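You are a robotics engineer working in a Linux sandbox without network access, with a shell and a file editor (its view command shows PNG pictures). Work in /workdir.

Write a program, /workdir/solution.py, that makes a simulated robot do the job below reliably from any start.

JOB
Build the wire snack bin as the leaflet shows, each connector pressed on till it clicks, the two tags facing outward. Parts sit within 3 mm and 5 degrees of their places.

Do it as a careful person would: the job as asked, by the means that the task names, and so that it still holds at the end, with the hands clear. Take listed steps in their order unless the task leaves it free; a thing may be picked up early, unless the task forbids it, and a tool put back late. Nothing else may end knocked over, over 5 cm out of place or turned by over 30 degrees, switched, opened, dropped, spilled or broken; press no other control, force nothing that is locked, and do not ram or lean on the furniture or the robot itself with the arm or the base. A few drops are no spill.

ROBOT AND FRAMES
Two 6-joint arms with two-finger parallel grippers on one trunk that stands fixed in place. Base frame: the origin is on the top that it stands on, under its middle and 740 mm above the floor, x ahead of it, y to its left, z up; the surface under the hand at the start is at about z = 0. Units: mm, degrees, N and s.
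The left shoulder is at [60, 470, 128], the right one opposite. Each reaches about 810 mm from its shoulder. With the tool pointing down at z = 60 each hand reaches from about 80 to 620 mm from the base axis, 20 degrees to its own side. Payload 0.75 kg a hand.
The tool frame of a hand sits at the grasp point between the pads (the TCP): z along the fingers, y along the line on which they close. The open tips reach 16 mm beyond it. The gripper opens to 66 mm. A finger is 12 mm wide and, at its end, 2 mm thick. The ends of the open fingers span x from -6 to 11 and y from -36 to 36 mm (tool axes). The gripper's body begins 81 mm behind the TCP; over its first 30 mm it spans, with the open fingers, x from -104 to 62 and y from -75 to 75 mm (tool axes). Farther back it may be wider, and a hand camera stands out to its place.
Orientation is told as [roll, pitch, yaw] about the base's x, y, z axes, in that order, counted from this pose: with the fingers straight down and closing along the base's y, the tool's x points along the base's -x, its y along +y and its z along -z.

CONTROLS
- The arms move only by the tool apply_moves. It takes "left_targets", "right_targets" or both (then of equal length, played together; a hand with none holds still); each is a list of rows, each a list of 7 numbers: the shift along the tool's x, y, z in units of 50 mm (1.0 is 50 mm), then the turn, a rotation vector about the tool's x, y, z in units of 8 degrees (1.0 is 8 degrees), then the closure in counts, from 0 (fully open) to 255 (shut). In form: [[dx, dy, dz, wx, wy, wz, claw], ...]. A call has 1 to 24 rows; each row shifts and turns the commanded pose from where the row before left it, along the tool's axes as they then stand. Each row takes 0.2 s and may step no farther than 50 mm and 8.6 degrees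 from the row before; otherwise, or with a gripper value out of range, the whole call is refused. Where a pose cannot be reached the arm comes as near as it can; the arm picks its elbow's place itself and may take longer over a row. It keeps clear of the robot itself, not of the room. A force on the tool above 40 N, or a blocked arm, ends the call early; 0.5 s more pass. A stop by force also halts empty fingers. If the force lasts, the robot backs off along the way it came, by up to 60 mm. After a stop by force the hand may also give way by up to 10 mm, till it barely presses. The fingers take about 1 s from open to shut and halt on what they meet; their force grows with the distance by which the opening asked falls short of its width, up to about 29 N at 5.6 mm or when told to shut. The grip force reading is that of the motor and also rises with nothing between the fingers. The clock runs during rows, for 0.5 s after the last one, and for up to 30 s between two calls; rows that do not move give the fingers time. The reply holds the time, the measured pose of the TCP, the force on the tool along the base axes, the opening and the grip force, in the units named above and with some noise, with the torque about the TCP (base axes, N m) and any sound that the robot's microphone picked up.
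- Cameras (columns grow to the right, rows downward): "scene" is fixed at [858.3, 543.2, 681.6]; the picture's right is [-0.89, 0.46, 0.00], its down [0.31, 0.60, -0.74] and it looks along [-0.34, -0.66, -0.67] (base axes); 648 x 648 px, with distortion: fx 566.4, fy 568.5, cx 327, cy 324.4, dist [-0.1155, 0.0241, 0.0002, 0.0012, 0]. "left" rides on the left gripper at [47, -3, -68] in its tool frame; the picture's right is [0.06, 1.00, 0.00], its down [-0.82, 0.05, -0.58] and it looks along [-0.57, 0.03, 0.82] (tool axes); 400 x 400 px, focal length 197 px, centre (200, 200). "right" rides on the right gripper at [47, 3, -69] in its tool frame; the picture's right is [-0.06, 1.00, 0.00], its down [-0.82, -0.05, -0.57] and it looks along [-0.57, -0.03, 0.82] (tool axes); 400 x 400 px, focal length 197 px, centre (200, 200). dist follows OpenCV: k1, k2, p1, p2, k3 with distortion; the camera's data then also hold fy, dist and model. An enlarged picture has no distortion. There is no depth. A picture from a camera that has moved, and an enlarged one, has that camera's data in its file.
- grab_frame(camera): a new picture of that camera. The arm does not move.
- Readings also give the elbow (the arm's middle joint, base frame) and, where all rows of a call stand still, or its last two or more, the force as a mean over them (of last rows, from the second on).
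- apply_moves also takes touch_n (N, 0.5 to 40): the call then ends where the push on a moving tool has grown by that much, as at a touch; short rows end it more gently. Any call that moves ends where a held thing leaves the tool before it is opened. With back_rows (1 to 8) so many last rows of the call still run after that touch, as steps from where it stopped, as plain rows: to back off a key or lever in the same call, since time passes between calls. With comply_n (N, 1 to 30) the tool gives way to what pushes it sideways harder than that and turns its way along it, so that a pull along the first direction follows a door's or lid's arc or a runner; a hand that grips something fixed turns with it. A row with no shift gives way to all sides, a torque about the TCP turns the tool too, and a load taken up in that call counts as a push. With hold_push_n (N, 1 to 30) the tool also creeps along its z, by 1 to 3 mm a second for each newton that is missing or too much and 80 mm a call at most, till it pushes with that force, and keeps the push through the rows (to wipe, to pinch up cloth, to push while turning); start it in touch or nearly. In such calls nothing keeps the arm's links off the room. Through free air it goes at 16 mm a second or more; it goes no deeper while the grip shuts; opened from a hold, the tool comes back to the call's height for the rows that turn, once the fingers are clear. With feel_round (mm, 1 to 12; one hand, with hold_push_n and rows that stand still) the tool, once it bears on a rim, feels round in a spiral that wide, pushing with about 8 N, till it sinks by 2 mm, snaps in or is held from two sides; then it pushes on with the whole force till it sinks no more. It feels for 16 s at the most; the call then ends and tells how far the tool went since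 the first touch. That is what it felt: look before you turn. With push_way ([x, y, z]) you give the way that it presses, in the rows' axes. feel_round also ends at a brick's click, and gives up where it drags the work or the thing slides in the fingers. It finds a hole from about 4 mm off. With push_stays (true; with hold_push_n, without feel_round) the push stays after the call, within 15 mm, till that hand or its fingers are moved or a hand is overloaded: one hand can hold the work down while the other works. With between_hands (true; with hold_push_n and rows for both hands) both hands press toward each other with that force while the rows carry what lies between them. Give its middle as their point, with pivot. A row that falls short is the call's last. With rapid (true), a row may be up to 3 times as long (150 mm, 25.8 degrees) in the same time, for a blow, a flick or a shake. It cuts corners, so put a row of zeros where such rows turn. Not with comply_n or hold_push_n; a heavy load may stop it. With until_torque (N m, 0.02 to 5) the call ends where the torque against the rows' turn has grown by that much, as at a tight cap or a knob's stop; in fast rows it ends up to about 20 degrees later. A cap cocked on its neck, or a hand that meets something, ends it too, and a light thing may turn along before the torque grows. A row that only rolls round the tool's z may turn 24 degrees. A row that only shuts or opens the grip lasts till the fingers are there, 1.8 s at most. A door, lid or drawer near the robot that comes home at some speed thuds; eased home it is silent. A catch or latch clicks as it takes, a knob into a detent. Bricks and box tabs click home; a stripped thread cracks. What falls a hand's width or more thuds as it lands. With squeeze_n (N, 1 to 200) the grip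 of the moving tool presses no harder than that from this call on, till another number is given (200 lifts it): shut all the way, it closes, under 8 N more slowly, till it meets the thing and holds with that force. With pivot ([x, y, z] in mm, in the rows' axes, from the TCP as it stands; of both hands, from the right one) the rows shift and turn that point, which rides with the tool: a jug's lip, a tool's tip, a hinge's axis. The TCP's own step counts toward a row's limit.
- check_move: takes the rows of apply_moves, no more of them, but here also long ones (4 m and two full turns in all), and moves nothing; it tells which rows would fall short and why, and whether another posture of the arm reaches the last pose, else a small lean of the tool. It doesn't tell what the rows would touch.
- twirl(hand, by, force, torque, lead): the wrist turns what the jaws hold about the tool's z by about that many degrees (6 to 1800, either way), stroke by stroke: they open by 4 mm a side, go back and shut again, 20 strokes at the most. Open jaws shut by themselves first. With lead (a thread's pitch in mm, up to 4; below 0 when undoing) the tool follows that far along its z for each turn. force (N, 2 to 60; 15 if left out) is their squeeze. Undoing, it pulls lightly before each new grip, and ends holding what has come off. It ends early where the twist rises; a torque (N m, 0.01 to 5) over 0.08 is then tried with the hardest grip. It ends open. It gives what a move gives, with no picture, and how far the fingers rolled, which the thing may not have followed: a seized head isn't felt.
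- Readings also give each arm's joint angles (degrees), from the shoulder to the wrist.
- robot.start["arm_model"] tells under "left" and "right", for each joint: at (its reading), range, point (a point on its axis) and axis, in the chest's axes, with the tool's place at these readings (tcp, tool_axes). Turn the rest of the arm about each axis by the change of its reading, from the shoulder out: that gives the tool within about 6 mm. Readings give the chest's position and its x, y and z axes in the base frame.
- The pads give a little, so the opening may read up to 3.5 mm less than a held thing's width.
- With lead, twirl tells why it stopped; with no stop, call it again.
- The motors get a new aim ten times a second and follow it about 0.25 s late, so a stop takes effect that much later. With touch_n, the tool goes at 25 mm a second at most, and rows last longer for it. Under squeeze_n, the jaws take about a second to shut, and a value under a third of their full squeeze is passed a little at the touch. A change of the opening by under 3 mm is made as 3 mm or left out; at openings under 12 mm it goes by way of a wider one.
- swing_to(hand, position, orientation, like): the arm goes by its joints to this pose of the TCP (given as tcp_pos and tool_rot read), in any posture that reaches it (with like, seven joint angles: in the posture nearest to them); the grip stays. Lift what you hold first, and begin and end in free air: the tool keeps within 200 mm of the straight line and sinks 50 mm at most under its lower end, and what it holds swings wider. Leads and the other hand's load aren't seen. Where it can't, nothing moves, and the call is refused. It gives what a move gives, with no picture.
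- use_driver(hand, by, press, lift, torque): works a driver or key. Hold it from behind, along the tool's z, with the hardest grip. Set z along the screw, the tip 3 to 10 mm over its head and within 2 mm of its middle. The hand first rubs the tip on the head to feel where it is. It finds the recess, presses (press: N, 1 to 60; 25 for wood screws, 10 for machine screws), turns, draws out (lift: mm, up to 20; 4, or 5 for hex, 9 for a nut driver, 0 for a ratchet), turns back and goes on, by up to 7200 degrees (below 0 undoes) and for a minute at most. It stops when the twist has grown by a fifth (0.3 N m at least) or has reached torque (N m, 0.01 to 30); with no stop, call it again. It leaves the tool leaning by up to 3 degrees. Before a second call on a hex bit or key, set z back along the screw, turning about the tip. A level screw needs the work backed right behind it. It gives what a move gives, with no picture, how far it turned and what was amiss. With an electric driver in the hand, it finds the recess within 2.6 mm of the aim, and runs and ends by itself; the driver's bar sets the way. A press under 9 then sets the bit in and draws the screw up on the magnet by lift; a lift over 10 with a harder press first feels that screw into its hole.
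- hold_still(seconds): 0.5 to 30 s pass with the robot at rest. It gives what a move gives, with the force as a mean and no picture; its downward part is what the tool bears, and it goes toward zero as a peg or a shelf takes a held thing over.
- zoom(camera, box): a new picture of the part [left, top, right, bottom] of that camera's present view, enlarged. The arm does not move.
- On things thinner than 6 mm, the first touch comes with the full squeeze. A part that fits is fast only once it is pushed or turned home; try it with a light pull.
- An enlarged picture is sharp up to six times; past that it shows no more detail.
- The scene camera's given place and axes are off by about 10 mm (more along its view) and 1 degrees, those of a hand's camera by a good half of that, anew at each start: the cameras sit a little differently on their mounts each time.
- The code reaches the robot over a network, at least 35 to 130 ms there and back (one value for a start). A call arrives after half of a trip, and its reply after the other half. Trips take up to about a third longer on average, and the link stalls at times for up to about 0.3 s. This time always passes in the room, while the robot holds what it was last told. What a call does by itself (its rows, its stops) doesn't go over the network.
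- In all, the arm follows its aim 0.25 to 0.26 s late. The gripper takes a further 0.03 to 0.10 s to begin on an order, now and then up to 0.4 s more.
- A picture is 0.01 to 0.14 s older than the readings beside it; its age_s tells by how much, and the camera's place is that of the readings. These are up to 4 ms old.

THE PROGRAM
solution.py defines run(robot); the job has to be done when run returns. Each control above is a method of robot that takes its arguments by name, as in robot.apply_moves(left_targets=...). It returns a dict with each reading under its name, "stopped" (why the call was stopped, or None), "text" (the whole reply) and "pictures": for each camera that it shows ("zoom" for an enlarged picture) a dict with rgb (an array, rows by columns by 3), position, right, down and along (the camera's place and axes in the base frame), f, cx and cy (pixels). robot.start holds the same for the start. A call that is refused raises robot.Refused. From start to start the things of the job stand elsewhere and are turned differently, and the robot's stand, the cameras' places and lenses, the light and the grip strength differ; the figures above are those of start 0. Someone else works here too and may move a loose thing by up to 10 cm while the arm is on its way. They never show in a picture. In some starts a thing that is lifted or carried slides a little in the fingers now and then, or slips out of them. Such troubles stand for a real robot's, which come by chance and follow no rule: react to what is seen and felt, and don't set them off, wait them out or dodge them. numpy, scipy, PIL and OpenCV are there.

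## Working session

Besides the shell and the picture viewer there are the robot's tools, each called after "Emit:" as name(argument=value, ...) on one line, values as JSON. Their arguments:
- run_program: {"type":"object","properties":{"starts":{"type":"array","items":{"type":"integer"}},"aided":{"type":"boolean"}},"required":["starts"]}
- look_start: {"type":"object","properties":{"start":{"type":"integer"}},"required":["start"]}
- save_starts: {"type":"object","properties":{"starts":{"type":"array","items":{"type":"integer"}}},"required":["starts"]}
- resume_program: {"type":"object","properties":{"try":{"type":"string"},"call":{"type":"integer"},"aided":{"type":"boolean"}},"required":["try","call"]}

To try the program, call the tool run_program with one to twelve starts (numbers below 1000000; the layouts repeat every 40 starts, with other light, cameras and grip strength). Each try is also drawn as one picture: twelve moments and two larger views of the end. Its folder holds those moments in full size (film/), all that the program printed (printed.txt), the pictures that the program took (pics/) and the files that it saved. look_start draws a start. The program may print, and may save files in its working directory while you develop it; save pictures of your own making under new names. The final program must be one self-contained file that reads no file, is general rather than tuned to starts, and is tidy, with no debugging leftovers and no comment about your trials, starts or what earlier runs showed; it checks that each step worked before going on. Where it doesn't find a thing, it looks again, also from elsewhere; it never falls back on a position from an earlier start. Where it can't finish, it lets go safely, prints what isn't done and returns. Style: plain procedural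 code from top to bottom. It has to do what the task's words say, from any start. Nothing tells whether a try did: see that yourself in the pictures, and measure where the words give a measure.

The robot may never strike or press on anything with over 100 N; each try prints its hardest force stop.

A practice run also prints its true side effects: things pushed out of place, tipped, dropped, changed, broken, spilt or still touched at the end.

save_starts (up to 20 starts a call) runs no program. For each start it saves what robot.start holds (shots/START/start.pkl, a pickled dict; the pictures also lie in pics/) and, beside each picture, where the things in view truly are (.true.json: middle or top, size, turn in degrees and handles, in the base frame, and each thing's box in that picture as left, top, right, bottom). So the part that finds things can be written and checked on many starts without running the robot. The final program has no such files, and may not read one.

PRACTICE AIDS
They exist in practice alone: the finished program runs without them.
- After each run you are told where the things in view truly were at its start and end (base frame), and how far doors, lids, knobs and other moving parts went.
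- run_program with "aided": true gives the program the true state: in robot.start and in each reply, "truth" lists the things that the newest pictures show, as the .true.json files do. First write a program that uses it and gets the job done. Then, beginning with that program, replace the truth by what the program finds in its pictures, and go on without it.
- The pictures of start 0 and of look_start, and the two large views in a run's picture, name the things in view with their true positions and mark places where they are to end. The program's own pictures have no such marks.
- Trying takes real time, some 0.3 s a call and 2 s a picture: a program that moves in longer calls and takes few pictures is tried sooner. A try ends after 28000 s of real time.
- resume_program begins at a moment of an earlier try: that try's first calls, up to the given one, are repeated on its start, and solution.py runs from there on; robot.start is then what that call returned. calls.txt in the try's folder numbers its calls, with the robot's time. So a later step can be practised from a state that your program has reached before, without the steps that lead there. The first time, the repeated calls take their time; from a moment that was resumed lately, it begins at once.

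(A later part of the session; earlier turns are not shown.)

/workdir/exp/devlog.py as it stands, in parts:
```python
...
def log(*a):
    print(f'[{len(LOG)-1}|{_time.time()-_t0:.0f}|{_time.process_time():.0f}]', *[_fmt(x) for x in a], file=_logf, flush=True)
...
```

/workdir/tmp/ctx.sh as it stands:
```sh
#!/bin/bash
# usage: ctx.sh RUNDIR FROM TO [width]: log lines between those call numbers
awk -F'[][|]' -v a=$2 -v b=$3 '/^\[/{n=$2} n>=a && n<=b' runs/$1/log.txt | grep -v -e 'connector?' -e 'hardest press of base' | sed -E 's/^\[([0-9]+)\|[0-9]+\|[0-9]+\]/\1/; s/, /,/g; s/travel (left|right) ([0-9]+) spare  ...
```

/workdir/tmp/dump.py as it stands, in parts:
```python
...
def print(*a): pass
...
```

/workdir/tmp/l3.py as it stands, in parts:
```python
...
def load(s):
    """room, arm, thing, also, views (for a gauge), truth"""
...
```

Emit:
run_program(starts=[0,5,8,10,6,16,17,19,7,14,15,18], aided=true)

```text
start 0: the program ran to its end; ended at 1286 s after 887 calls; force stops 0; side effects: none; picture: runs/028_start0/film.png
truly, at the start (base frame, mm): wire bin floor middle [519.0, -90.0, 10.0], turned -112.0 degrees; wire grid middle [632.0, -361.0, 67.0], turned 88.0 degrees; wire grid middle [595.0, -360.0, 67.0], turned 88.0 degrees; wire grid middle [558.0, -358.0, 67.0], turned 88.0 degrees; wire grid middle [521.0, -357.0, 67.0], turned 88.0 degrees; wire grid middle [484.0, -355.0, 67.0], turned 88.0 degrees; wire grid middle [447.0, -354.0, 67.0], turned 88.0 degrees; wire grid middle [410.0, -352.0, 67.0], turned 88.0 degrees; sweet tag middle [425.0, 255.0, 36.0], turned 90.0 degrees; salty tag middle [444.0, 123.0, 14.0], turned 73.0 degrees; slotted connector middle [678.0, 118.0, 10.0], turned 148.0 degrees; slotted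 connector middle [666.0, 268.0, 16.0], turned -68.0 degrees; slotted connector middle [594.0, 137.0, 19.0], turned 58.0 degrees; slotted connector middle [563.0, 269.0, 19.0], turned -129.0 degrees; slotted connector middle [537.0, 150.0, 19.0], turned -177.0 degrees; slotted connector middle [469.0, 224.0, 19.0], turned -132.0 degrees
truly, at the end (base frame, mm): wire bin floor middle [284.0, -414.0, 80.0], turned -38.0 degrees; wire grid middle [631.0, -361.0, 67.0], turned 88.0 degrees; wire grid middle [449.0, -6.0, 2.0], turned 144.0 degrees; wire grid middle [237.0, -274.0, 69.0], turned -130.0 degrees; wire grid middle [332.0, -353.0, 70.0], turned 52.0 degrees; wire grid middle [381.0, -412.0, 44.0], turned -127.0 degrees; wire grid middle [275.0, -323.0, 29.0], turned -128.0 degrees; wire grid middle [372.0, -400.0, 32.0], turned -127.0 degrees; sweet tag middle [425.0, 255.0, 36.0], turned 90.0 degrees; salty tag middle [444.0, 123.0, 14.0], turned 73.0 degrees; slotted connector middle [678.0, 118.0, 10.0], turned 148.0 degrees; slotted connector middle [666.0, 268.0, 16.0], turned -68.0 degrees; slotted connector middle [594.0, 137.0, 19.0], turned 58.0 degrees; slotted connector middle [563.0, 269.0, 19.0], turned -129.0 degrees; slotted connector middle [537.0, 150.0, 19.0], turned -177.0 degrees; slotted connector middle [469.0, 224.0, 19.0], turned -132.0 degrees
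Setback: dropped on purpose.
Setback: the fingers do not have the grid as they should.
Setback: a grid does not sit right.
Setback: the grid does not go onto its seat.
Setback: the floor is not to be seen.
Setback: the floor is not to be seen.
Setback: the floor is not to be seen.
Setback: the floor is not to be seen.
Setback: the floor is not to be seen.
Setback: the floor is not to be seen.
Setback: the floor is not to be seen.
Setback: the floor is not to be seen.

start 5: the program ran to its end; ended at 3848 s after 2350 calls; force stops 0; side effects: wire top6 on the floor; picture: runs/028_start5/film.png
truly, at the start (base frame, mm): wire bin floor middle [518.0, 65.0, 10.0], turned -93.0 degrees; wire grid middle [624.0, -240.0, 67.0], turned 100.0 degrees; wire grid middle [587.0, -247.0, 67.0], turned 100.0 degrees; wire grid middle [551.0, -253.0, 67.0], turned 100.0 degrees; wire grid middle [514.0, -259.0, 67.0], turned 100.0 degrees; wire grid middle [478.0, -266.0, 67.0], turned 100.0 degrees; wire grid middle [441.0, -272.0, 67.0], turned 100.0 degrees; wire grid middle [405.0, -278.0, 67.0], turned 100.0 degrees; sweet tag middle [421.0, 400.0, 36.0], turned 94.0 degrees; salty tag middle [449.0, 351.0, 14.0], turned -83.0 degrees; slotted connector middle [645.0, 348.0, 19.0], turned 57.0 degrees; slotted connector middle [621.0, 408.0, 19.0], turned 119.0 degrees; slotted connector middle [556.0, 324.0, 19.0], turned 144.0 degrees; slotted connector middle [539.0, 445.0, 19.0], turned -105.0 degrees; slotted connector middle [487.0, 319.0, 19.0], turned -167.0 degrees; slotted connector middle [481.0, 399.0, 19.0], turned -141.0 degrees
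truly, at the end (base frame, mm): wire bin floor middle [517.0, 60.0, 10.0], turned -93.0 degrees; wire grid middle [458.0, 126.0, 63.0], turned -93.0 degrees; wire grid middle [451.0, 2.0, 63.0], turned 151.0 degrees; wire grid middle [525.0, 185.0, 63.0], turned -4.0 degrees; wire grid middle [517.0, 60.0, 63.0], turned -4.0 degrees; wire grid middle [510.0, -65.0, 63.0], turned 37.0 degrees; wire grid middle [583.0, 119.0, 63.0], turned -93.0 degrees; wire grid middle [576.0, -6.0, 63.0], turned -145.0 degrees; sweet tag middle [421.0, 400.0, 36.0], turned 94.0 degrees; salty tag middle [449.0, 352.0, 14.0], turned -83.0 degrees; slotted connector middle [580.0, 57.0, 116.0], turned 87.0 degrees; slotted connector middle [462.0, 189.0, 116.0], turned -3.0 degrees; slotted connector middle [479.0, 220.0, 18.0], turned 154.0 degrees; slotted connector middle [572.0, -68.0, 116.0], turned 176.0 degrees; slotted connector middle [447.0, -61.0, 116.0], turned -3.0 degrees; slotted connector middle [2192.0, -1674.0, -730.0], turned 165.0 degrees
Setback: dropped on purpose.
Setback: dropped on purpose.
solution.py:2060: UserWarning: Gimbal lock detected. Setting third angle to zero since it is not possible to uniquely determine all angles.
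  step = plan(room, thing, seat)
Setback: the connector does not go onto its seat.
Setback: the connector does not go onto its seat.
Setback: the connector does not go onto its seat.
Setback: the connector does not go onto its seat.
Setback: the connector does not go onto its seat.
Setback: dropped on purpose.
Setback: dropped on purpose.
Setback: the connector is not where it should be.
Setback: no grasp brings the connector to its place.
Setback: the connector is not where it should be.
Setback: the connector is not where it should be.
Setback: dropped on purpose.
Setback: the connector is not where it should be.
Setback: no grasp brings the connector to its place.
Setback: no grasp brings the connector to its place.
Setback: no grasp brings the connector to its place.
Setback: no grasp brings the connector to its place.

start 8: the program ran to its end; ended at 1943 s after 1327 calls; force stops 0; side effects: wire grid1 on the floor; picture: runs/028_start8/film.png
truly, at the start (base frame, mm): wire bin floor middle [572.0, 91.0, 10.0], turned 90.0 degrees; wire grid middle [639.0, -191.0, 67.0], turned 106.0 degrees; wire grid middle [604.0, -202.0, 67.0], turned 106.0 degrees; wire grid middle [568.0, -212.0, 67.0], turned 106.0 degrees; wire grid middle [533.0, -223.0, 67.0], turned 106.0 degrees; wire grid middle [497.0, -233.0, 67.0], turned 106.0 degrees; wire grid middle [462.0, -244.0, 67.0], turned 106.0 degrees; wire grid middle [426.0, -254.0, 67.0], turned 106.0 degrees; sweet tag middle [518.0, 464.0, 12.0], turned -27.0 degrees; salty tag middle [446.0, 475.0, 6.0], turned -55.0 degrees; slotted connector middle [642.0, 339.0, 19.0], turned 176.0 degrees; slotted connector middle [621.0, 395.0, 19.0], turned 112.0 degrees; slotted connector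 middle [556.0, 287.0, 19.0], turned 111.0 degrees; slotted connector middle [548.0, 376.0, 19.0], turned -158.0 degrees; slotted connector middle [493.0, 291.0, 19.0], turned -6.0 degrees; slotted connector middle [482.0, 401.0, 19.0], turned -148.0 degrees
truly, at the end (base frame, mm): wire bin floor middle [539.0, 73.0, 10.0], turned 90.0 degrees; wire grid middle [940.0, -561.0, -738.0], turned 21.0 degrees; wire grid middle [476.0, 10.0, 63.0], turned -180.0 degrees; wire grid middle [538.0, 198.0, 63.0], turned 0.0 degrees; wire grid middle [538.0, 73.0, 63.0], turned -180.0 degrees; wire grid middle [539.0, -52.0, 63.0], turned 174.0 degrees; wire grid middle [601.0, 135.0, 63.0], turned 90.0 degrees; wire grid middle [601.0, 11.0, 63.0], turned -6.0 degrees; sweet tag middle [518.0, 464.0, 12.0], turned -27.0 degrees; salty tag middle [446.0, 475.0, 6.0], turned -55.0 degrees; slotted connector middle [642.0, 339.0, 19.0], turned 176.0 degrees; slotted connector middle [621.0, 395.0, 19.0], turned 112.0 degrees; slotted connector middle [556.0, 287.0, 19.0], turned 111.0 degrees; slotted connector middle [548.0, 376.0, 19.0], turned -158.0 degrees; slotted connector middle [493.0, 291.0, 19.0], turned -6.0 degrees; slotted connector middle [482.0, 401.0, 19.0], turned -148.0 degrees
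Setback: dropped on purpose.
solution.py:2060: UserWarning: Gimbal lock detected. Setting third angle to zero since it is not possible to uniquely determine all angles.
  step = plan(room, thing, seat)
Setback: dropped on purpose.
Setback: dropped on purpose.
Setback: dropped on purpose.
Setback: a grid is not to be found.
Setback: a grid is not to be found.
Setback: a grid is not to be found.
Setback: a grid is not to be found.
Setback: a grid is not to be found.
Setback: a grid is not to be found.
Setback: a grid is not to be found.
Setback: a grid is not to be found.

start 10: the program ran to its end; ended at 2417 s after 1797 calls; force stops 0; side effects: none; picture: runs/028_start10/film.png
truly, at the start (base frame, mm): wire bin floor middle [537.0, 94.0, 10.0], turned 22.0 degrees; wire grid middle [633.0, -175.0, 67.0], turned 87.0 degrees; wire grid middle [596.0, -173.0, 67.0], turned 87.0 degrees; wire grid middle [560.0, -171.0, 67.0], turned 87.0 degrees; wire grid middle [523.0, -169.0, 67.0], turned 87.0 degrees; wire grid middle [486.0, -167.0, 67.0], turned 87.0 degrees; wire grid middle [449.0, -165.0, 67.0], turned 87.0 degrees; wire grid middle [412.0, -163.0, 67.0], turned 87.0 degrees; sweet tag middle [432.0, 369.0, 30.0], turned 21.0 degrees; salty tag middle [437.0, 314.0, 36.0], turned 91.0 degrees; slotted connector middle [662.0, 286.0, 19.0], turned -34.0 degrees; slotted connector middle [653.0, 430.0, 19.0], turned 102.0 degrees; slotted connector middle [567.0, 321.0, 19.0], turned 141.0 degrees; slotted connector middle [565.0, 401.0, 19.0], turned 166.0 degrees; slotted connector middle [494.0, 285.0, 19.0], turned 151.0 degrees; slotted connector middle [484.0, 458.0, 16.0], turned -27.0 degrees
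truly, at the end (base frame, mm): wire bin floor middle [506.0, 120.0, 10.0], turned 10.0 degrees; wire grid middle [565.0, 127.0, 35.0], turned -175.0 degrees; wire grid middle [434.0, 170.0, 63.0], turned -170.0 degrees; wire grid middle [629.0, 142.0, 63.0], turned 100.0 degrees; wire grid middle [506.0, 120.0, 63.0], turned 100.0 degrees; wire grid middle [383.0, 97.0, 63.0], turned -70.0 degrees; wire grid middle [579.0, 68.0, 63.0], turned -80.0 degrees; wire grid middle [456.0, 47.0, 63.0], turned -80.0 degrees; sweet tag middle [432.0, 369.0, 30.0], turned 21.0 degrees; salty tag middle [437.0, 314.0, 36.0], turned 91.0 degrees; slotted connector middle [662.0, 286.0, 19.0], turned -34.0 degrees; slotted connector middle [653.0, 430.0, 19.0], turned 102.0 degrees; slotted connector middle [567.0, 321.0, 19.0], turned 141.0 degrees; slotted connector middle [565.0, 401.0, 19.0], turned 166.0 degrees; slotted connector middle [494.0, 285.0, 19.0], turned 151.0 degrees; slotted connector middle [484.0, 458.0, 16.0], turned -27.0 degrees
solution.py:2060: UserWarning: Gimbal lock detected. Setting third angle to zero since it is not possible to uniquely determine all angles.
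  step = plan(room, thing, seat)
Setback: dropped on purpose.
Setback: dropped on purpose.
solution.py:1892: UserWarning: Gimbal lock detected. Setting third angle to zero since it is not possible to uniquely determine all angles.
  travel(room, giver, joints_for(giver.side, step.place @ inverse(giver.grip)))
Setback: dropped on purpose.
Setback: dropped on purpose.
Setback: a grid is not to be found.
Setback: a grid is not to be found.
Setback: a grid is not to be found.
Setback: a grid is not to be found.
Setback: a grid is not to be found.
Setback: a grid is not to be found.
Setback: a grid is not to be found.
Setback: a grid is not to be found.
Setback: a grid is not to be found.

start 6: the program ran to its end; ended at 202 s after 127 calls; force stops 0; side effects: none; picture: runs/028_start6/film.png
truly, at the start (base frame, mm): wire bin floor middle [415.0, -16.0, 10.0], turned 100.0 degrees; wire grid middle [579.0, -301.0, 67.0], turned 82.0 degrees; wire grid middle [542.0, -296.0, 67.0], turned 82.0 degrees; wire grid middle [505.0, -291.0, 67.0], turned 82.0 degrees; wire grid middle [469.0, -286.0, 67.0], turned 82.0 degrees; wire grid middle [432.0, -281.0, 67.0], turned 82.0 degrees; wire grid middle [396.0, -276.0, 67.0], turned 82.0 degrees; wire grid middle [359.0, -271.0, 67.0], turned 82.0 degrees; sweet tag middle [371.0, 344.0, 36.0], turned 94.0 degrees; salty tag middle [377.0, 254.0, 36.0], turned 94.0 degrees; slotted connector middle [615.0, 230.0, 16.0], turned -1.0 degrees; slotted connector middle [590.0, 358.0, 19.0], turned -28.0 degrees; slotted connector middle [502.0, 222.0, 19.0], turned -44.0 degrees; slotted connector middle [501.0, 347.0, 19.0], turned 169.0 degrees; slotted connector middle [424.0, 232.0, 19.0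], turned 16.0 degrees; slotted connector middle [431.0, 343.0, 19.0], turned -141.0 degrees
truly, at the end (base frame, mm): wire bin floor middle [415.0, -16.0, 10.0], turned 100.0 degrees; wire grid middle [579.0, -301.0, 67.0], turned 82.0 degrees; wire grid middle [542.0, -296.0, 67.0], turned 82.0 degrees; wire grid middle [505.0, -291.0, 67.0], turned 82.0 degrees; wire grid middle [469.0, -286.0, 67.0], turned 82.0 degrees; wire grid middle [432.0, -281.0, 67.0], turned 82.0 degrees; wire grid middle [396.0, -276.0, 67.0], turned 82.0 degrees; wire grid middle [359.0, -271.0, 67.0], turned 82.0 degrees; sweet tag middle [371.0, 344.0, 36.0], turned 94.0 degrees; salty tag middle [377.0, 254.0, 36.0], turned 94.0 degrees; slotted connector middle [615.0, 230.0, 16.0], turned -1.0 degrees; slotted connector middle [590.0, 358.0, 19.0], turned -28.0 degrees; slotted connector middle [502.0, 222.0, 19.0], turned -44.0 degrees; slotted connector middle [501.0, 347.0, 19.0], turned 169.0 degrees; slotted connector middle [424.0, 232.0, 19.0], turned 16.0 degrees; slotted connector middle [431.0, 343.0, 19.0], turned -141.0 degrees
Setback: the left hand's camera does not find the floor.
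Setback: the left hand's camera does not find the floor.
Setback: the left hand's camera does not find the floor.
Setback: the left hand's camera does not find the floor.
Setback: the left hand's camera does not find the floor.
Setback: the left hand's camera does not find the floor.
Setback: the left hand's camera does not find the floor.
Setback: the left hand's camera does not find the floor.
Setback: the left hand's camera does not find the floor.
Setback: the left hand's camera does not find the floor.

start 16: the program ran to its end; ended at 2505 s after 1978 calls; force stops 0; side effects: none; picture: runs/028_start16/film.png
truly, at the start (base frame, mm): wire bin floor middle [507.0, 86.0, 10.0], turned 171.0 degrees; wire grid middle [641.0, -168.0, 67.0], turned 99.0 degrees; wire grid middle [605.0, -174.0, 67.0], turned 99.0 degrees; wire grid middle [568.0, -180.0, 67.0], turned 99.0 degrees; wire grid middle [532.0, -185.0, 67.0], turned 99.0 degrees; wire grid middle [495.0, -191.0, 67.0], turned 99.0 degrees; wire grid middle [459.0, -197.0, 67.0], turned 99.0 degrees; wire grid middle [422.0, -203.0, 67.0], turned 99.0 degrees; sweet tag middle [425.0, 405.0, 36.0], turned 90.0 degrees; salty tag middle [425.0, 315.0, 36.0], turned 90.0 degrees; slotted connector middle [559.0, 460.0, 16.0], turned 179.0 degrees; slotted connector middle [627.0, 435.0, 19.0], turned 19.0 degrees; slotted connector middle [563.0, 299.0, 19.0], turned -102.0 degrees; slotted connector middle [555.0, 400.0, 19.0], turned 165.0 degrees; slotted connector middle [483.0, 297.0, 19.0], turned -71.0 degrees; slotted connector middle [475.0, 393.0, 19.0], turned -151.0 degrees
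truly, at the end (base frame, mm): wire bin floor middle [489.0, 124.0, 10.0], turned 180.0 degrees; wire grid middle [639.0, -169.0, 67.0], turned 99.0 degrees; wire grid middle [602.0, -175.0, 67.0], turned 99.0 degrees; wire grid middle [252.0, 448.0, 2.0], turned -125.0 degrees; wire grid middle [381.0, 132.0, 20.0], turned -92.0 degrees; wire grid middle [447.0, 136.0, 23.0], turned 172.0 degrees; wire grid middle [551.0, 62.0, 63.0], turned 67.0 degrees; wire grid middle [426.0, 62.0, 63.0], turned -113.0 degrees; sweet tag middle [425.0, 405.0, 36.0], turned 90.0 degrees; salty tag middle [425.0, 315.0, 36.0], turned 90.0 degrees; slotted connector middle [559.0, 460.0, 16.0], turned 179.0 degrees; slotted connector middle [627.0, 435.0, 19.0], turned 19.0 degrees; slotted connector middle [563.0, 299.0, 19.0], turned -102.0 degrees; slotted connector middle [555.0, 400.0, 19.0], turned 165.0 degrees; slotted connector middle [483.0, 297.0, 19.0], turned -71.0 degrees; slotted connector middle [475.0, 393.0, 19.0], turned -151.0 degrees
solution.py:2060: UserWarning: Gimbal lock detected. Setting third angle to zero since it is not possible to uniquely determine all angles.
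  step = plan(room, thing, seat)
Setback: dropped on purpose.
Setback: dropped on purpose.
Setback: the grid does not go onto its seat.
Setback: the grid does not go onto its seat.
Setback: dropped on purpose.
Setback: the grid does not go onto its seat.
Setback: dropped on purpose.
Setback: the grid does not go onto its seat.
Setback: the grid does not go onto its seat.
Setback: the grid does not go onto its seat.
Setback: the grid does not go onto its seat.

start 17: the program ran to its end; ended at 1817 s after 1289 calls; force stops 0; side effects: none; picture: runs/028_start17/film.png
truly, at the start (base frame, mm): wire bin floor middle [499.0, 43.0, 10.0], turned -122.0 degrees; wire grid middle [652.0, -249.0, 67.0], turned 90.0 degrees; wire grid middle [615.0, -250.0, 67.0], turned 90.0 degrees; wire grid middle [578.0, -250.0, 67.0], turned 90.0 degrees; wire grid middle [541.0, -250.0, 67.0], turned 90.0 degrees; wire grid middle [504.0, -250.0, 67.0], turned 90.0 degrees; wire grid middle [467.0, -250.0, 67.0], turned 90.0 degrees; wire grid middle [430.0, -250.0, 67.0], turned 90.0 degrees; sweet tag middle [458.0, 411.0, 14.0], turned 95.0 degrees; salty tag middle [425.0, 315.0, 36.0], turned 90.0 degrees; slotted connector middle [649.0, 281.0, 19.0], turned -21.0 degrees; slotted connector middle [654.0, 365.0, 19.0], turned 98.0 degrees; slotted connector middle [555.0, 320.0, 19.0], turned 140.0 degrees; slotted connector middle [564.0, 422.0, 19.0], turned -153.0 degrees; slotted connector middle [487.0, 340.0, 19.0], turned -81.0 degrees; slotted connector middle [503.0, 400.0, 19.0], turned -69.0 degrees
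truly, at the end (base frame, mm): wire bin floor middle [469.0, 40.0, 10.0], turned -124.0 degrees; wire grid middle [382.0, 22.0, 63.0], turned 56.0 degrees; wire grid middle [285.0, -61.0, 48.0], turned 85.0 degrees; wire grid middle [538.0, 144.0, 63.0], turned 146.0 degrees; wire grid middle [469.0, 40.0, 63.0], turned -34.0 degrees; wire grid middle [400.0, -64.0, 63.0], turned -34.0 degrees; wire grid middle [556.0, 57.0, 63.0], turned -47.0 degrees; wire grid middle [487.0, -47.0, 63.0], turned 133.0 degrees; sweet tag middle [458.0, 411.0, 14.0], turned 95.0 degrees; salty tag middle [425.0, 315.0, 36.0], turned 90.0 degrees; slotted connector middle [649.0, 281.0, 19.0], turned -21.0 degrees; slotted connector middle [654.0, 365.0, 19.0], turned 98.0 degrees; slotted connector middle [555.0, 320.0, 19.0], turned 140.0 degrees; slotted connector middle [564.0, 422.0, 19.0], turned -153.0 degrees; slotted connector middle [487.0, 340.0, 19.0], turned -81.0 degrees; slotted connector middle [503.0, 400.0, 19.0], turned -69.0 degrees
Setback: dropped on purpose.
Setback: a grid is not to be found.
Setback: a grid is not to be found.
Setback: a grid is not to be found.
Setback: a grid is not to be found.
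Setback: a grid is not to be found.
Setback: a grid is not to be found.
Setback: a grid is not to be found.
Setback: a grid is not to be found.
Setback: a grid is not to be found.
Setback: a grid is not to be found.

start 19: the program ran to its end; ended at 2278 s after 1623 calls; force stops 0; side effects: wire grid2 on the floor; picture: runs/028_start19/film.png
truly, at the start (base frame, mm): wire bin floor middle [500.0, -51.0, 10.0], turned -178.0 degrees; wire grid middle [594.0, -290.0, 67.0], turned 98.0 degrees; wire grid middle [557.0, -295.0, 67.0], turned 98.0 degrees; wire grid middle [520.0, -300.0, 67.0], turned 98.0 degrees; wire grid middle [484.0, -305.0, 67.0], turned 98.0 degrees; wire grid middle [447.0, -310.0, 67.0], turned 98.0 degrees; wire grid middle [410.0, -316.0, 67.0], turned 98.0 degrees; wire grid middle [374.0, -321.0, 67.0], turned 98.0 degrees; sweet tag middle [368.0, 367.0, 36.0], turned 89.0 degrees; salty tag middle [366.0, 277.0, 36.0], turned 89.0 degrees; slotted connector middle [595.0, 269.0, 19.0], turned 37.0 degrees; slotted connector middle [606.0, 345.0, 16.0], turned 25.0 degrees; slotted connector middle [480.0, 246.0, 19.0], turned 180.0 degrees; slotted connector middle [486.0, 332.0, 19.0], turned 22.0 degrees; slotted connector middle [426.0, 280.0, 19.0], turned -171.0 degrees; slotted connector middle [428.0, 334.0, 19.0], turned -83.0 degrees
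truly, at the end (base frame, mm): wire bin floor middle [470.0, -69.0, 10.0], turned -166.0 degrees; wire grid middle [395.0, -23.0, 63.0], turned 104.0 degrees; wire grid middle [1018.0, -121.0, -738.0], turned -67.0 degrees; wire grid middle [592.0, -39.0, 63.0], turned -89.0 degrees; wire grid middle [470.0, -69.0, 63.0], turned 91.0 degrees; wire grid middle [349.0, -99.0, 63.0], turned 104.0 degrees; wire grid middle [546.0, -114.0, 63.0], turned 91.0 degrees; wire grid middle [425.0, -144.0, 63.0], turned 14.0 degrees; sweet tag middle [368.0, 367.0, 36.0], turned 89.0 degrees; salty tag middle [366.0, 277.0, 36.0], turned 89.0 degrees; slotted connector middle [615.0, 292.0, 14.0], turned 41.0 degrees; slotted connector middle [606.0, 345.0, 16.0], turned 25.0 degrees; slotted connector middle [480.0, 246.0, 19.0], turned 180.0 degrees; slotted connector middle [486.0, 332.0, 19.0], turned 22.0 degrees; slotted connector middle [426.0, 280.0, 19.0], turned -171.0 degrees; slotted connector middle [428.0, 334.0, 19.0], turned -83.0 degrees
Setback: dropped on purpose.
Setback: the grid does not go onto its seat.
Setback: the grid does not go onto its seat.
Setback: dropped on purpose.
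Setback: a grid is not to be found.
Setback: a grid is not to be found.
Setback: a grid is not to be found.
Setback: a grid is not to be found.
Setback: a grid is not to be found.
Setback: a grid is not to be found.
Setback: a grid is not to be found.
Setback: a grid is not to be found.
Setback: a grid is not to be found.
Setback: a grid is not to be found.

start 7: the program ran to its end; ended at 785 s after 536 calls; force stops 0; side effects: none; picture: runs/028_start7/film.png
truly, at the start (base frame, mm): wire bin floor middle [478.0, 51.0, 10.0], turned -162.0 degrees; wire grid middle [589.0, -199.0, 67.0], turned 89.0 degrees; wire grid middle [552.0, -198.0, 67.0], turned 89.0 degrees; wire grid middle [515.0, -197.0, 67.0], turned 89.0 degrees; wire grid middle [478.0, -197.0, 67.0], turned 89.0 degrees; wire grid middle [441.0, -196.0, 67.0], turned 89.0 degrees; wire grid middle [404.0, -196.0, 67.0], turned 89.0 degrees; wire grid middle [367.0, -195.0, 67.0], turned 89.0 degrees; sweet tag middle [375.0, 355.0, 36.0], turned 90.0 degrees; salty tag middle [420.0, 418.0, 6.0], turned 6.0 degrees; slotted connector middle [585.0, 231.0, 19.0], turned -86.0 degrees; slotted connector middle [352.0, 237.0, 19.0], turned 134.0 degrees; slotted connector middle [504.0, 232.0, 19.0], turned 107.0 degrees; slotted connector middle [502.0, 329.0, 19.0], turned 79.0 degrees; slotted connector middle [424.0, 274.0, 19.0], turned 20.0 degrees; slotted connector middle [435.0, 350.0, 19.0], turned -145.0 degrees
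truly, at the end (base frame, mm): wire bin floor middle [481.0, 51.0, 10.0], turned -164.0 degrees; wire grid middle [590.0, -199.0, 67.0], turned 89.0 degrees; wire grid middle [553.0, -198.0, 67.0], turned 89.0 degrees; wire grid middle [516.0, -197.0, 67.0], turned 89.0 degrees; wire grid middle [367.0, 55.0, 61.0], turned 106.0 degrees; wire grid middle [359.0, 15.0, 63.0], turned 16.0 degrees; wire grid middle [558.0, 9.0, 63.0], turned -164.0 degrees; wire grid middle [439.0, -27.0, 63.0], turned 16.0 degrees; sweet tag middle [375.0, 355.0, 36.0], turned 90.0 degrees; salty tag middle [420.0, 418.0, 6.0], turned 6.0 degrees; slotted connector middle [585.0, 231.0, 19.0], turned -86.0 degrees; slotted connector middle [352.0, 237.0, 19.0], turned 134.0 degrees; slotted connector middle [504.0, 232.0, 19.0], turned 107.0 degrees; slotted connector middle [502.0, 329.0, 19.0], turned 79.0 degrees; slotted connector middle [424.0, 274.0, 19.0], turned 20.0 degrees; slotted connector middle [435.0, 350.0, 19.0], turned -145.0 degrees
Setback: dropped on purpose.
Setback: the fingers do not have the grid as they should.
Setback: the fingers do not have the grid as they should.
Setback: the fingers do not have the grid as they should.
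Setback: the fingers do not have the grid as they should.
Setback: the fingers do not have the grid as they should.
Setback: the fingers do not have the grid as they should.
Setback: the fingers do not have the grid as they should.
Setback: the fingers do not have the grid as they should.
Setback: the fingers do not have the grid as they should.

start 14: the program ran to its end; ended at 3210 s after 1736 calls; force stops 0; side effects: none; picture: runs/028_start14/film.png
truly, at the start (base frame, mm): wire bin floor middle [531.0, -108.0, 10.0], turned -46.0 degrees; wire grid middle [661.0, -386.0, 67.0], turned 85.0 degrees; wire grid middle [624.0, -383.0, 67.0], turned 85.0 degrees; wire grid middle [587.0, -379.0, 67.0], turned 85.0 degrees; wire grid middle [550.0, -376.0, 67.0], turned 85.0 degrees; wire grid middle [513.0, -372.0, 67.0], turned 85.0 degrees; wire grid middle [476.0, -368.0, 67.0], turned 85.0 degrees; wire grid middle [440.0, -365.0, 67.0], turned 85.0 degrees; sweet tag middle [425.0, 255.0, 36.0], turned 90.0 degrees; salty tag middle [507.0, 105.0, 6.0], turned 151.0 degrees; slotted connector middle [650.0, 170.0, 19.0], turned -69.0 degrees; slotted connector middle [398.0, 110.0, 16.0], turned 113.0 degrees; slotted connector middle [544.0, 194.0, 19.0], turned -3.0 degrees; slotted connector middle [572.0, 292.0, 19.0], turned 111.0 degrees; slotted connector middle [485.0, 170.0, 19.0], turned -170.0 degrees; slotted connector middle [473.0, 258.0, 19.0], turned 132.0 degrees
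truly, at the end (base frame, mm): wire bin floor middle [500.0, -132.0, 10.0], turned -24.0 degrees; wire grid middle [417.0, -163.0, 63.0], turned -81.0 degrees; wire grid middle [532.0, -214.0, 63.0], turned 99.0 degrees; wire grid middle [386.0, -81.0, 63.0], turned 100.0 degrees; wire grid middle [500.0, -131.0, 63.0], turned 66.0 degrees; wire grid middle [614.0, -183.0, 63.0], turned 100.0 degrees; wire grid middle [469.0, -49.0, 63.0], turned 99.0 degrees; wire grid middle [582.0, -100.0, 63.0], turned -113.0 degrees; sweet tag middle [425.0, 255.0, 36.0], turned 90.0 degrees; salty tag middle [507.0, 105.0, 6.0], turned 151.0 degrees; slotted connector middle [639.0, -126.0, 116.0], turned 156.0 degrees; slotted connector middle [360.0, -138.0, 116.0], turned 66.0 degrees; slotted connector middle [588.0, -240.0, 116.0], turned -115.0 degrees; slotted connector middle [531.0, -143.0, 14.0], turned 66.0 degrees; slotted connector middle [573.0, -130.0, 14.0], turned 148.0 degrees; slotted connector middle [474.0, -189.0, 116.0], turned 66.0 degrees
Setback: dropped on purpose.
Setback: the connector is not where it should be.
Setback: dropped on purpose.
Setback: the connector is not where it should be.
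Setback: the connector is not where it should be.
Setback: the connector is not where it should be.
Setback: a connector is not to be found.
Setback: a connector is not to be found.
Setback: no grasp brings the connector to its place.
Setback: the connector is not where it should be.
Setback: no grasp brings the connector to its place.
Setback: no grasp brings the connector to its place.
Setback: the connector is not where it should be.

start 15: the program ran to its end; ended at 2420 s after 1625 calls; force stops 0; side effects: none; picture: runs/028_start15/film.png
truly, at the start (base frame, mm): wire bin floor middle [448.0, 116.0, 10.0], turned -167.0 degrees; wire grid middle [606.0, -196.0, 67.0], turned 97.0 degrees; wire grid middle [569.0, -200.0, 67.0], turned 97.0 degrees; wire grid middle [533.0, -205.0, 67.0], turned 97.0 degrees; wire grid middle [496.0, -209.0, 67.0], turned 97.0 degrees; wire grid middle [459.0, -213.0, 67.0], turned 97.0 degrees; wire grid middle [422.0, -218.0, 67.0], turned 97.0 degrees; wire grid middle [386.0, -222.0, 67.0], turned 97.0 degrees; sweet tag middle [375.0, 405.0, 36.0], turned 90.0 degrees; salty tag middle [375.0, 315.0, 36.0], turned 90.0 degrees; slotted connector middle [512.0, 461.0, 16.0], turned -65.0 degrees; slotted connector middle [602.0, 348.0, 19.0], turned 161.0 degrees; slotted connector middle [517.0, 335.0, 19.0], turned -12.0 degrees; slotted connector middle [505.0, 400.0, 19.0], turned 165.0 degrees; slotted connector middle [456.0, 342.0, 19.0], turned -18.0 degrees; slotted connector middle [437.0, 425.0, 19.0], turned -171.0 degrees
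truly, at the end (base frame, mm): wire bin floor middle [453.0, 113.0, 10.0], turned -169.0 degrees; wire grid middle [379.0, 163.0, 63.0], turned 11.0 degrees; wire grid middle [575.0, 137.0, 63.0], turned 101.0 degrees; wire grid middle [453.0, 113.0, 63.0], turned -169.0 degrees; wire grid middle [330.0, 90.0, 63.0], turned 9.0 degrees; wire grid middle [403.0, 40.0, 63.0], turned -79.0 degrees; wire grid middle [526.0, 64.0, 63.0], turned 11.0 degrees; wire grid middle [502.0, 187.0, 63.0], turned 101.0 degrees; sweet tag middle [375.0, 405.0, 36.0], turned 90.0 degrees; salty tag middle [375.0, 315.0, 36.0], turned 90.0 degrees; slotted connector middle [376.0, 87.0, 14.0], turned -155.0 degrees; slotted connector middle [342.0, 28.0, 116.0], turned 101.0 degrees; slotted connector middle [587.0, 76.0, 116.0], turned -79.0 degrees; slotted connector middle [441.0, 175.0, 116.0], turned 11.0 degrees; slotted connector middle [464.0, 52.0, 116.0], turned 11.0 degrees; slotted connector middle [318.0, 151.0, 116.0], turned -169.0 degrees
Setback: the left hand's camera does not find the floor.
Setback: dropped on purpose.
Setback: dropped on purpose.
Setback: the fingers do not have the grid as they should.
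Setback: dropped on purpose.
Setback: the floor is not where it should be.
Setback: the floor is not where it should be.
Setback: the floor is not where it should be.
Setback: a grid does not sit right.
Setback: dropped on purpose.
Setback: dropped on purpose.
Setback: no grasp brings the connector to its place.
Setback: no grasp brings the connector to its place.
Setback: no grasp brings the connector to its place.
Setback: no grasp brings the connector to its place.
Setback: no grasp brings the connector to its place.
Setback: no grasp brings the connector to its place.
Setback: the connector is not where it should be.
Setback: the connector is not where it should be.
Setback: no grasp brings the connector to its place.
Setback: no grasp brings the connector to its place.

start 18: the program ran to its end; ended at 2346 s after 1927 calls; force stops 0; side effects: none; picture: runs/028_start18/film.png
truly, at the start (base frame, mm): wire bin floor middle [515.0, -6.0, 10.0], turned -113.0 degrees; wire grid middle [598.0, -281.0, 67.0], turned 87.0 degrees; wire grid middle [561.0, -279.0, 67.0], turned 87.0 degrees; wire grid middle [524.0, -277.0, 67.0], turned 87.0 degrees; wire grid middle [487.0, -274.0, 67.0], turned 87.0 degrees; wire grid middle [450.0, -272.0, 67.0], turned 87.0 degrees; wire grid middle [413.0, -270.0, 67.0], turned 87.0 degrees; wire grid middle [376.0, -268.0, 67.0], turned 87.0 degrees; sweet tag middle [375.0, 355.0, 36.0], turned 90.0 degrees; salty tag middle [375.0, 265.0, 36.0], turned 90.0 degrees; slotted connector middle [581.0, 234.0, 19.0], turned -106.0 degrees; slotted connector middle [575.0, 350.0, 19.0], turned 115.0 degrees; slotted connector middle [505.0, 270.0, 19.0], turned 140.0 degrees; slotted connector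 middle [505.0, 350.0, 19.0], turned 165.0 degrees; slotted connector middle [435.0, 270.0, 19.0], turned -170.0 degrees; slotted connector middle [435.0, 350.0, 19.0], turned -145.0 degrees
truly, at the end (base frame, mm): wire bin floor middle [512.0, -9.0, 10.0], turned -109.0 degrees; wire grid middle [474.0, 71.0, 63.0], turned 175.0 degrees; wire grid middle [432.0, -47.0, 63.0], turned 71.0 degrees; wire grid middle [554.0, 109.0, 63.0], turned 161.0 degrees; wire grid middle [512.0, -9.0, 63.0], turned 11.0 degrees; wire grid middle [470.0, -127.0, 63.0], turned 160.0 degrees; wire grid middle [592.0, 29.0, 63.0], turned 71.0 degrees; wire grid middle [550.0, -89.0, 63.0], turned 71.0 degrees; sweet tag middle [375.0, 355.0, 36.0], turned 90.0 degrees; salty tag middle [375.0, 265.0, 36.0], turned 90.0 degrees; slotted connector middle [453.0, 12.0, 116.0], turned -110.0 degrees; slotted connector middle [495.0, 130.0, 116.0], turned -19.0 degrees; slotted connector middle [554.0, -184.0, 10.0], turned -112.0 degrees; slotted connector middle [411.0, -106.0, 116.0], turned 71.0 degrees; slotted connector middle [529.0, -148.0, 116.0], turned 161.0 degrees; slotted connector middle [571.0, -30.0, 116.0], turned 71.0 degrees
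Setback: dropped on purpose.
Setback: the grid has turned in the fingers.
Setback: dropped on purpose.
Setback: dropped on purpose.
Setback: dropped on purpose.
Setback: the connector does not go onto its seat.
Setback: the connector does not go onto its seat.
Setback: dropped on purpose.
Setback: the connector does not go onto its seat.
Setback: dropped on purpose.
Setback: no grasp brings the connector to its place.
Setback: no grasp brings the connector to its place.
Setback: no grasp brings the connector to its place.
Setback: no grasp brings the connector to its place.
Setback: no grasp brings the connector to its place.
Setback: no grasp brings the connector to its place.
Setback: no grasp brings the connector to its place.
Setback: no grasp brings the connector to its place.
Setback: no grasp brings the connector to its place.
Setback: no grasp brings the connector to its place.
Setback: no grasp brings the connector to its place.
```

```bash
cd /workdir; tmp/ctx.sh 028_start6 0 26 210 | head -30; echo; tmp/ctx.sh 028_start15 0 60 160 | grep -n "SETBACK\|cal share\|search floor scene" | head -30
```

```text
2 travel left 1 15.0 [350.0,500.0,290.0,180.0,40.0,112.0]
6 travel right 1 15.0 [350.0,-500.0,290.0,-180.0,40.0,-112.0]
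9 search floor scene [[328,0.99,[435.2,-5.7,-22.9,100.7]],[225,0.84,[439.1,-28.2,-24.0,100.7]],[214,0.84,[431.0,16.1,-23.0,100.7]]]
10 search rack scene [[331,0.93,[491.4,-273.4,0.1,-7.5]],[235,0.8,[528.1,-277.6,-0.0,-7.6]],[217,0.78,[454.2,-269.9,-0.0,-7.5]]]
11 search leaflet scene [[0,0.87,[305.0,110.8,7.8,2.9]],[125,0.77,[298.8,210.4,7.3,3.0]],[101,0.68,[310.7,11.1,7.7,2.9]]]
12 search board scene [[36,0.56,[486.9,317.3,0.3,3.7]],[15,0.39,[648.8,-123.1,0.1,170.4]],[19,0.44,[606.8,-113.3,0.0,-179.2]]]
12 CHECKPOINT surveyed
12 SETBACK the left hand's camera does not find the floor
12 CHECKPOINT setback
14 travel left 1 15.0 [350.0,500.0,290.0,180.0,40.0,112.0]
18 travel right 1 15.0 [350.0,-500.0,290.0,-180.0,40.0,-112.0]
21 search floor scene [[326,0.99,[433.4,-5.5,-0.4,100.8]],[219,0.83,[429.1,16.3,-0.7,100.8]],[204,0.81,[455.5,-1.0,-0.0,100.8]]]
22 search rack scene [[357,0.94,[490.7,-275.0,0.1,-7.5]],[256,0.81,[527.3,-279.8,-0.1,-7.5]],[228,0.77,[453.6,-271.2,-0.1,-7.5]]]
23 search leaflet scene [[0,0.87,[304.9,110.5,8.1,2.9]],[125,0.77,[298.7,210.0,7.6,3.0]],[101,0.68,[310.7,10.8,8.1,2.9]]]
24 search board scene [[33,0.53,[486.8,316.9,0.2,3.6]],[0,0.28,[502.4,-293.9,-0.0,171.2]],[22,0.46,[606.4,-113.8,0.0,-179.4]]]
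24 CHECKPOINT surveyed
24 SETBACK the left hand's camera does not find the floor
24 CHECKPOINT setback
26 travel left 1 15.0 [350.0,500.0,290.0,180.0,40.0,112.0]

3:9 search floor scene [[341,1.0,[426.3,105.5,-2.3,12.4]],[217,0.81,[421.7,127.3,-1.8,12.4]],[209,0.82,[431.2,83.6,-1.9,12.4]]]
8:12 SETBACK the left hand's camera does not find the floor
12:21 search floor scene [[341,1.0,[433.6,108.7,-0.3,12.4]],[220,0.82,[428.9,130.5,0.2,12.4]],[207,0.81,[438.5,86.8,-0.1,12.4]]]
19:26 cal share 0.26
22:29 cal share 0.99
26:32 cal share 1.0
30:35 cal share 0.99
34:37 cal share 0.98
38:40 cal share 1.0
42:42 cal share 1.0
46:44 cal share 1.0
50:47 cal share 1.0
54:49 cal share 1.0
59:53 cal share 1.0
63:56 cal share 0.99
67:59 cal share 0.99
```

```bash
cd /workdir && cat > tmp/drops.py <<'E'
import pickle,sys,glob,numpy as np
np.set_printoptions(precision=0,suppress=True,linewidth=200)
for run in sorted(glob.glob('runs/'+sys.argv[1]+'*')):
    L=pickle.load(open(run+'/log.pkl','rb')); lines=open(run+'/log.txt').read().split('\n')
    for i,l in enumerate(lines):
        if 'CHAOS' in l or 'left the tool' in l and 'SETBACK' in l:
            n=int(l[1:l.index('|')]); 
            nxt=[m for m in lines[i+2:] if 'SETBACK' in m or 'CHECKPOINT grid' in m or 'CHECKPOINT conn' in m or 'CHECKPOINT tag' in m]
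            # truth after: scene pictures
            before={}; after={}
            for k in range(0,min(n+45,len(L))):
                for t in (L[k][2].get('truth') or []) if L[k][2]['pictures'] else []:
                    pass
            fg=[m for m in lines[i:i+120] if 'inspected' in m][:1]
            print(run[9:],n,l[l.index(']')+2:][6:45],'|',(fg[0][fg[0].index('inspected')+10:][:70] if fg else ''),'|',nxt[0][nxt[0].index(']')+2:][:45] if nxt else '')
E
python3 tmp/drops.py 028
```

```text
start0 297 grid [433.7, -233.2, 251.5, -45.2, 58.0 | grid True [418.3, -196.7, 58.2, -8.3, 0.0, -9.8] ['off', [9.3, 6.3, 0. | SETBACK dropped on purpose
start10 166 grid [440.7, -55.8, 179.6, 3.8, -26.3,  | grid True [476.9, -46.3, 18.0, 78.4, 5.9, 24.0] ['off', [0.9, 0.7, -2. | SETBACK dropped on purpose
start10 451 grid [435.7, -22.6, 266.4, 66.6, 20.1,  | grid True [450.8, -27.0, 27.5, 70.4, -7.7, 169.3] ['off', [0.8, 1.0, - | SETBACK dropped on purpose
start10 713 grid [457.3, -65.5, 265.5, 0.1, -25.3,  | grid True [488.8, -20.6, 38.6, 131.1, -0.2, 61.0] ['off', [0.8, 1.4, - | SETBACK dropped on purpose
start10 934 grid [519.4, 150.8, 238.3, -179.6, 17.8 |  | SETBACK a grid is not to be found
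start14 607 connector [539.2, -141.0, 166.7, -0.5,  | connector True [548.2, 197.1, 18.1, -0.5, -0.2, -2.5] ['off', [4.2, 3. | SETBACK the connector is not where it should 
start14 1094 connector [580.5, -112.0, 164.6, -1.1,  |  | SETBACK dropped on purpose
start15 98 grid [415.5, -125.0, 200.1, -1.5, 10.2, | grid True [376.6, -29.9, 10.8, 90.2, 10.7, -89.5] ['off', [-0.4, -2.9, | SETBACK dropped on purpose
start15 210 grid [437.7, -1.5, 285.3, 41.7, -51.3,  | grid True [469.0, 37.9, 56.5, 89.4, -80.2, 100.4] ['off', [1.0, -4.1,  | SETBACK dropped on purpose
start15 410 grid [498.5, 34.1, 94.0, 86.7, -84.5, 1 | grid True [433.7, 78.7, 16.3, 88.8, 10.5, 105.2] ['off', [-0.3, -3.3,  | SETBACK the floor is not where it should be
start15 1047 connector [376.5, 85.1, 161.8, 4.2, -0. | connector True [603.2, 345.3, 18.7, 0.4, -1.3, -19.4] ['off', [1.2, -2 | SETBACK dropped on purpose
start15 1355 connector [472.2, 218.2, 149.6, 0.1, -0 | connector True [462.6, 202.2, 18.0, 89.1, -22.8, 166.4] ['off', [-0.4, | SETBACK dropped on purpose
start16 161 grid [439.2, 56.3, 285.7, 40.0, -52.0,  | grid True [544.1, 51.0, 20.0, -104.3, -0.0, -88.0] ['off', [1.1, -1.0, | SETBACK dropped on purpose
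start16 413 grid [308.2, 97.1, 275.6, -108.9, -59.7 |  | SETBACK the grid does not go onto its seat
start16 790 grid [370.6, 125.5, 125.7, -1.8, -82.2, |  | SETBACK the grid does not go onto its seat
start16 1118 grid [374.1, 146.0, 133.1, 3.3, 3.7, 82 |  | SETBACK the grid does not go onto its seat
start17 460 grid [346.1, 27.4, 128.3, 3.4, 89.6, -1 |  | CHECKPOINT grid
start18 211 grid [421.3, -250.7, 111.6, 2.3, 7.4, 5 |  | SETBACK the grid has turned in the fingers
start18 396 grid [523.6, -281.2, 112.0, -1.3, -0.9, | grid True [464.3, -277.1, 31.6, 90.0, -0.4, 86.9] ['off', [0.3, -3.1,  | CHECKPOINT grid
start18 890 connector [388.6, 99.2, 172.5, 4.4, -7. | connector True [401.7, 136.3, 9.0, -0.5, -0.5, 30.0] ['off', [3.7, -3. | SETBACK dropped on purpose
start18 929 connector [436.6, 47.1, 156.9, -14.2, 3 | connector True [370.2, 12.5, 8.6, -1.0, 1.1, 1.8] ['off', [2.2, -5.5,  | SETBACK dropped on purpose
start18 1323 connector [386.3, -457.3, 47.1, 4.0, 0. | connector True [384.0, -441.8, 11.3, -1.0, -0.1, -2.3] ['off', [-1.0,  | SETBACK the connector does not go onto its se
start18 1493 connector [603.6, -165.4, 179.6, 13.2,  | connector True [555.8, -186.4, 9.4, 0.1, -0.7, -22.3] ['off', [1.8, -2 | SETBACK dropped on purpose
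start19 329 grid [470.0, 1.8, 264.3, -39.3, -40.8,  |  | SETBACK the grid does not go onto its seat
start19 709 grid [577.3, 248.5, 243.3, 173.3, -10.6 |  | SETBACK dropped on purpose
start5 167 grid [476.9, -149.9, 224.5, -19.9, -13. | grid True [521.8, -89.8, 15.7, 88.2, -13.4, 101.3] ['off', [0.8, 1.2,  | SETBACK dropped on purpose
start5 657 connector [556.7, 325.2, 89.2, 0.4, -2. | connector True [537.3, 446.1, 20.2, -0.1, -1.0, -14.8] ['off', [-1.7,  | CHECKPOINT connector
start5 1755 connector [463.1, 209.1, 181.9, -0.1, - | connector True [617.9, 410.2, 20.0, -0.8, 0.4, 29.7] ['off', [-3.1, 2. | SETBACK dropped on purpose
start5 1888 connector [560.9, 264.4, 148.6, 4.4, -1 |  | SETBACK dropped on purpose
start5 2165 connector [466.9, 25.8, 328.8, -133.8,  |  | SETBACK dropped on purpose
start7 292 grid [395.4, 72.9, 196.6, -142.4, -5.1, |  | SETBACK dropped on purpose
start8 529 grid [423.2, -15.4, 257.5, 175.4, -20.2 | grid True [402.2, 65.0, 11.8, 79.7, -0.0, 73.1] ['off', [-3.8, 2.0, -1 | SETBACK dropped on purpose
start8 597 grid [438.9, 4.5, 270.5, 25.3, -25.2, 6 | grid True [348.3, 204.6, 1.4, 89.9, 0.3, 15.0] ['off', [-5.7, 2.6, -0. | SETBACK dropped on purpose
start8 726 grid [640.7, -183.6, 230.5, -0.0, -1.0, |  | SETBACK dropped on purpose
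start8 729 grid [559.6, -468.1, 196.2, 51.2, -58.7 |  | SETBACK dropped on purpose
```

```bash
cd /workdir && for f in runs/0[12]*/log.txt; do grep -H -B3 "SETBACK.*left the tool" $f | grep -v "TEXT\|^--" | sed -E 's/runs\///; s/log.txt.\[([0-9]+)\|[0-9]+\|[0-9]+\]/\1/; s/goal \[[^]]*\]//' | cut -c1-120 | tail -2; done; grep -h -A14 "SETBACK.*left the tool" runs/02*/log.txt | grep FORGET | cut -c1-90
```

```text
025_start4/485 travel right 2 spare 38.0  [445.8, -78.7, 342.8, -124.4, 18.0, -99.4]
025_start4/487 SETBACK the right arm was stopped: stopped in row 11 (right hand): the held thing left the tool; the comm
026_start4/583 travel left 2 spare 9.14  [560.9, 117.8, 190.7, 180.0, 28.0, 131.8]
026_start4/585 SETBACK the left arm was stopped: stopped in row 4 (left hand): the held thing left the tool; the command
027_start5/245 travel right 3 spare 2.56  [481.7, -87.5, 156.9, 180.0, 30.1, 177.8]
027_start5/247 SETBACK the right arm was stopped: stopped in row 9 (right hand): the held thing left the tool; the comma
[487|850|79] FORGET grid [375.5, -330.3, 342.2, 52.2, -27.8, 78.7]
[585|940|67] FORGET connector [551.5, 366.2, 122.5, 1.7, -2.9, -14.5]
[247|597|53] FORGET grid [440.0, -219.8, 182.7, -8.4, 25.7, 118.3]
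```

```bash
cd /workdir && for r in 5 18; do echo == $r; grep "twist\|lowered\|STEP straighten\|SETBACK" runs/028_start$r/log.txt | awk '/twist/{ if ($4+0>1.5) printf "%s/%s ", $3,$4 } /lowered/{ if ($5+0>8) print $1,$2,$3,$4,$5,$6 } /SETBACK|straigh/{print}' | sed -E 's/\[([0-9]+)\|[0-9]+\|[0-9]+\]/\1/' | cut -c1-130 | head -16; done; grep -c "STEP straighten" runs/028_*/log.txt | paste -sd' '
```

```text
== 5
169 SETBACK dropped on purpose
659 SETBACK dropped on purpose
0/9.77 3/9.9 -3/10.23 -6/10.09 6/10.22 1033 lowered [-0.2, 1.2, 15.4] 5.83
0/10.17 3/9.82 -3/9.98 -6/9.93 6/10.05 1073 lowered [-0.5, 1.5, 15.3] 6.11
0/9.94 3/9.99 -3/9.94 -6/9.57 6/9.9 1117 lowered [-0.1, 0.0, 15.6] 6.47
1119 SETBACK the connector does not go onto its seat
0/10.25 3/10.54 -3/10.35 -6/9.99 6/10.15 1178 lowered [0.4, 0.7, 15.0] 5.73
0/9.97 3/10.22 -3/10.25 -6/10.11 6/9.91 1222 lowered [0.2, 1.5, 15.4] 6.31
0/10.26 3/10.29 -3/10.26 -6/10.15 6/10.18 1271 lowered [1.4, 0.1, 15.5] 6.69
1273 SETBACK the connector does not go onto its seat
0/10.39 3/10.39 -3/10.33 -6/10.38 6/10.23 1331 lowered [-0.2, -0.4, 15.6] 6.33
0/11.21 3/11.09 -3/11.37 -6/11.08 6/11.31 1372 lowered [0.3, 0.5, 15.8] 4.08
0/10.15 3/10.54 -3/10.4 -6/10.24 6/10.31 1419 lowered [-0.1, 1.4, 16.1] 6.14
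1421 SETBACK the connector does not go onto its seat
0/10.28 3/10.08 -3/10.18 -6/9.84 6/9.76 1482 lowered [-0.9, 1.0, 15.2] 5.55
0/10.03 3/10.16 -3/10.26 -6/10.31 6/9.94 1527 lowered [0.2, -0.3, 15.4] 6.29
== 18
213 SETBACK dropped on purpose
239 SETBACK the grid has turned in the fingers
398 SETBACK dropped on purpose
892 SETBACK dropped on purpose
931 SETBACK dropped on purpose
0/9.95 3/9.93 -3/9.99 -6/9.88 6/10.01 1037 lowered [-0.2, 0.1, 14.7] 5.58
0/10.02 3/9.94 -3/9.89 -6/9.98 6/9.74 1078 lowered [-0.7, -0.7, 14.8] 6.4
0/9.75 3/10.0 -3/9.67 -6/9.82 6/9.82 1125 lowered [-0.9, 1.3, 15.0] 6.0
1127 SETBACK the connector does not go onto its seat
0/9.76 3/9.79 -3/9.77 -6/9.68 6/9.79 1187 lowered [-0.1, 1.2, 14.8] 6.69
0/10.15 3/10.07 -3/10.1 -6/10.16 6/10.37 1228 lowered [1.2, 2.5, 14.8] 5.53
0/9.63 3/9.74 -3/9.83 -6/9.48 6/9.49 1266 lowered [0.4, 1.9, 14.7] 5.96
1268 SETBACK the connector does not go onto its seat
1325 SETBACK dropped on purpose
0/9.6 3/9.49 -3/9.58 -6/9.26 6/9.7 1400 lowered [-0.1, 1.7, 14.7] 6.6
0/10.06 3/10.15 -3/10.03 -6/9.94 6/9.96 1445 lowered [-0.4, -0.0, 14.8] 5.39
runs/028_start0/log.txt:3 runs/028_start10/log.txt:16 runs/028_start14/log.txt:0 runs/028_start15/log.txt:6 runs/028_start16/log.txt:6 runs/028_start17/log.txt:0 runs/028_start18/log.txt:0 runs/028_start19/log.txt:0 runs/028_start5/log.txt:0 runs/028_start6/log.txt:0 runs/028_start7/log.txt:9 runs/028_start8/log.txt:2
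```

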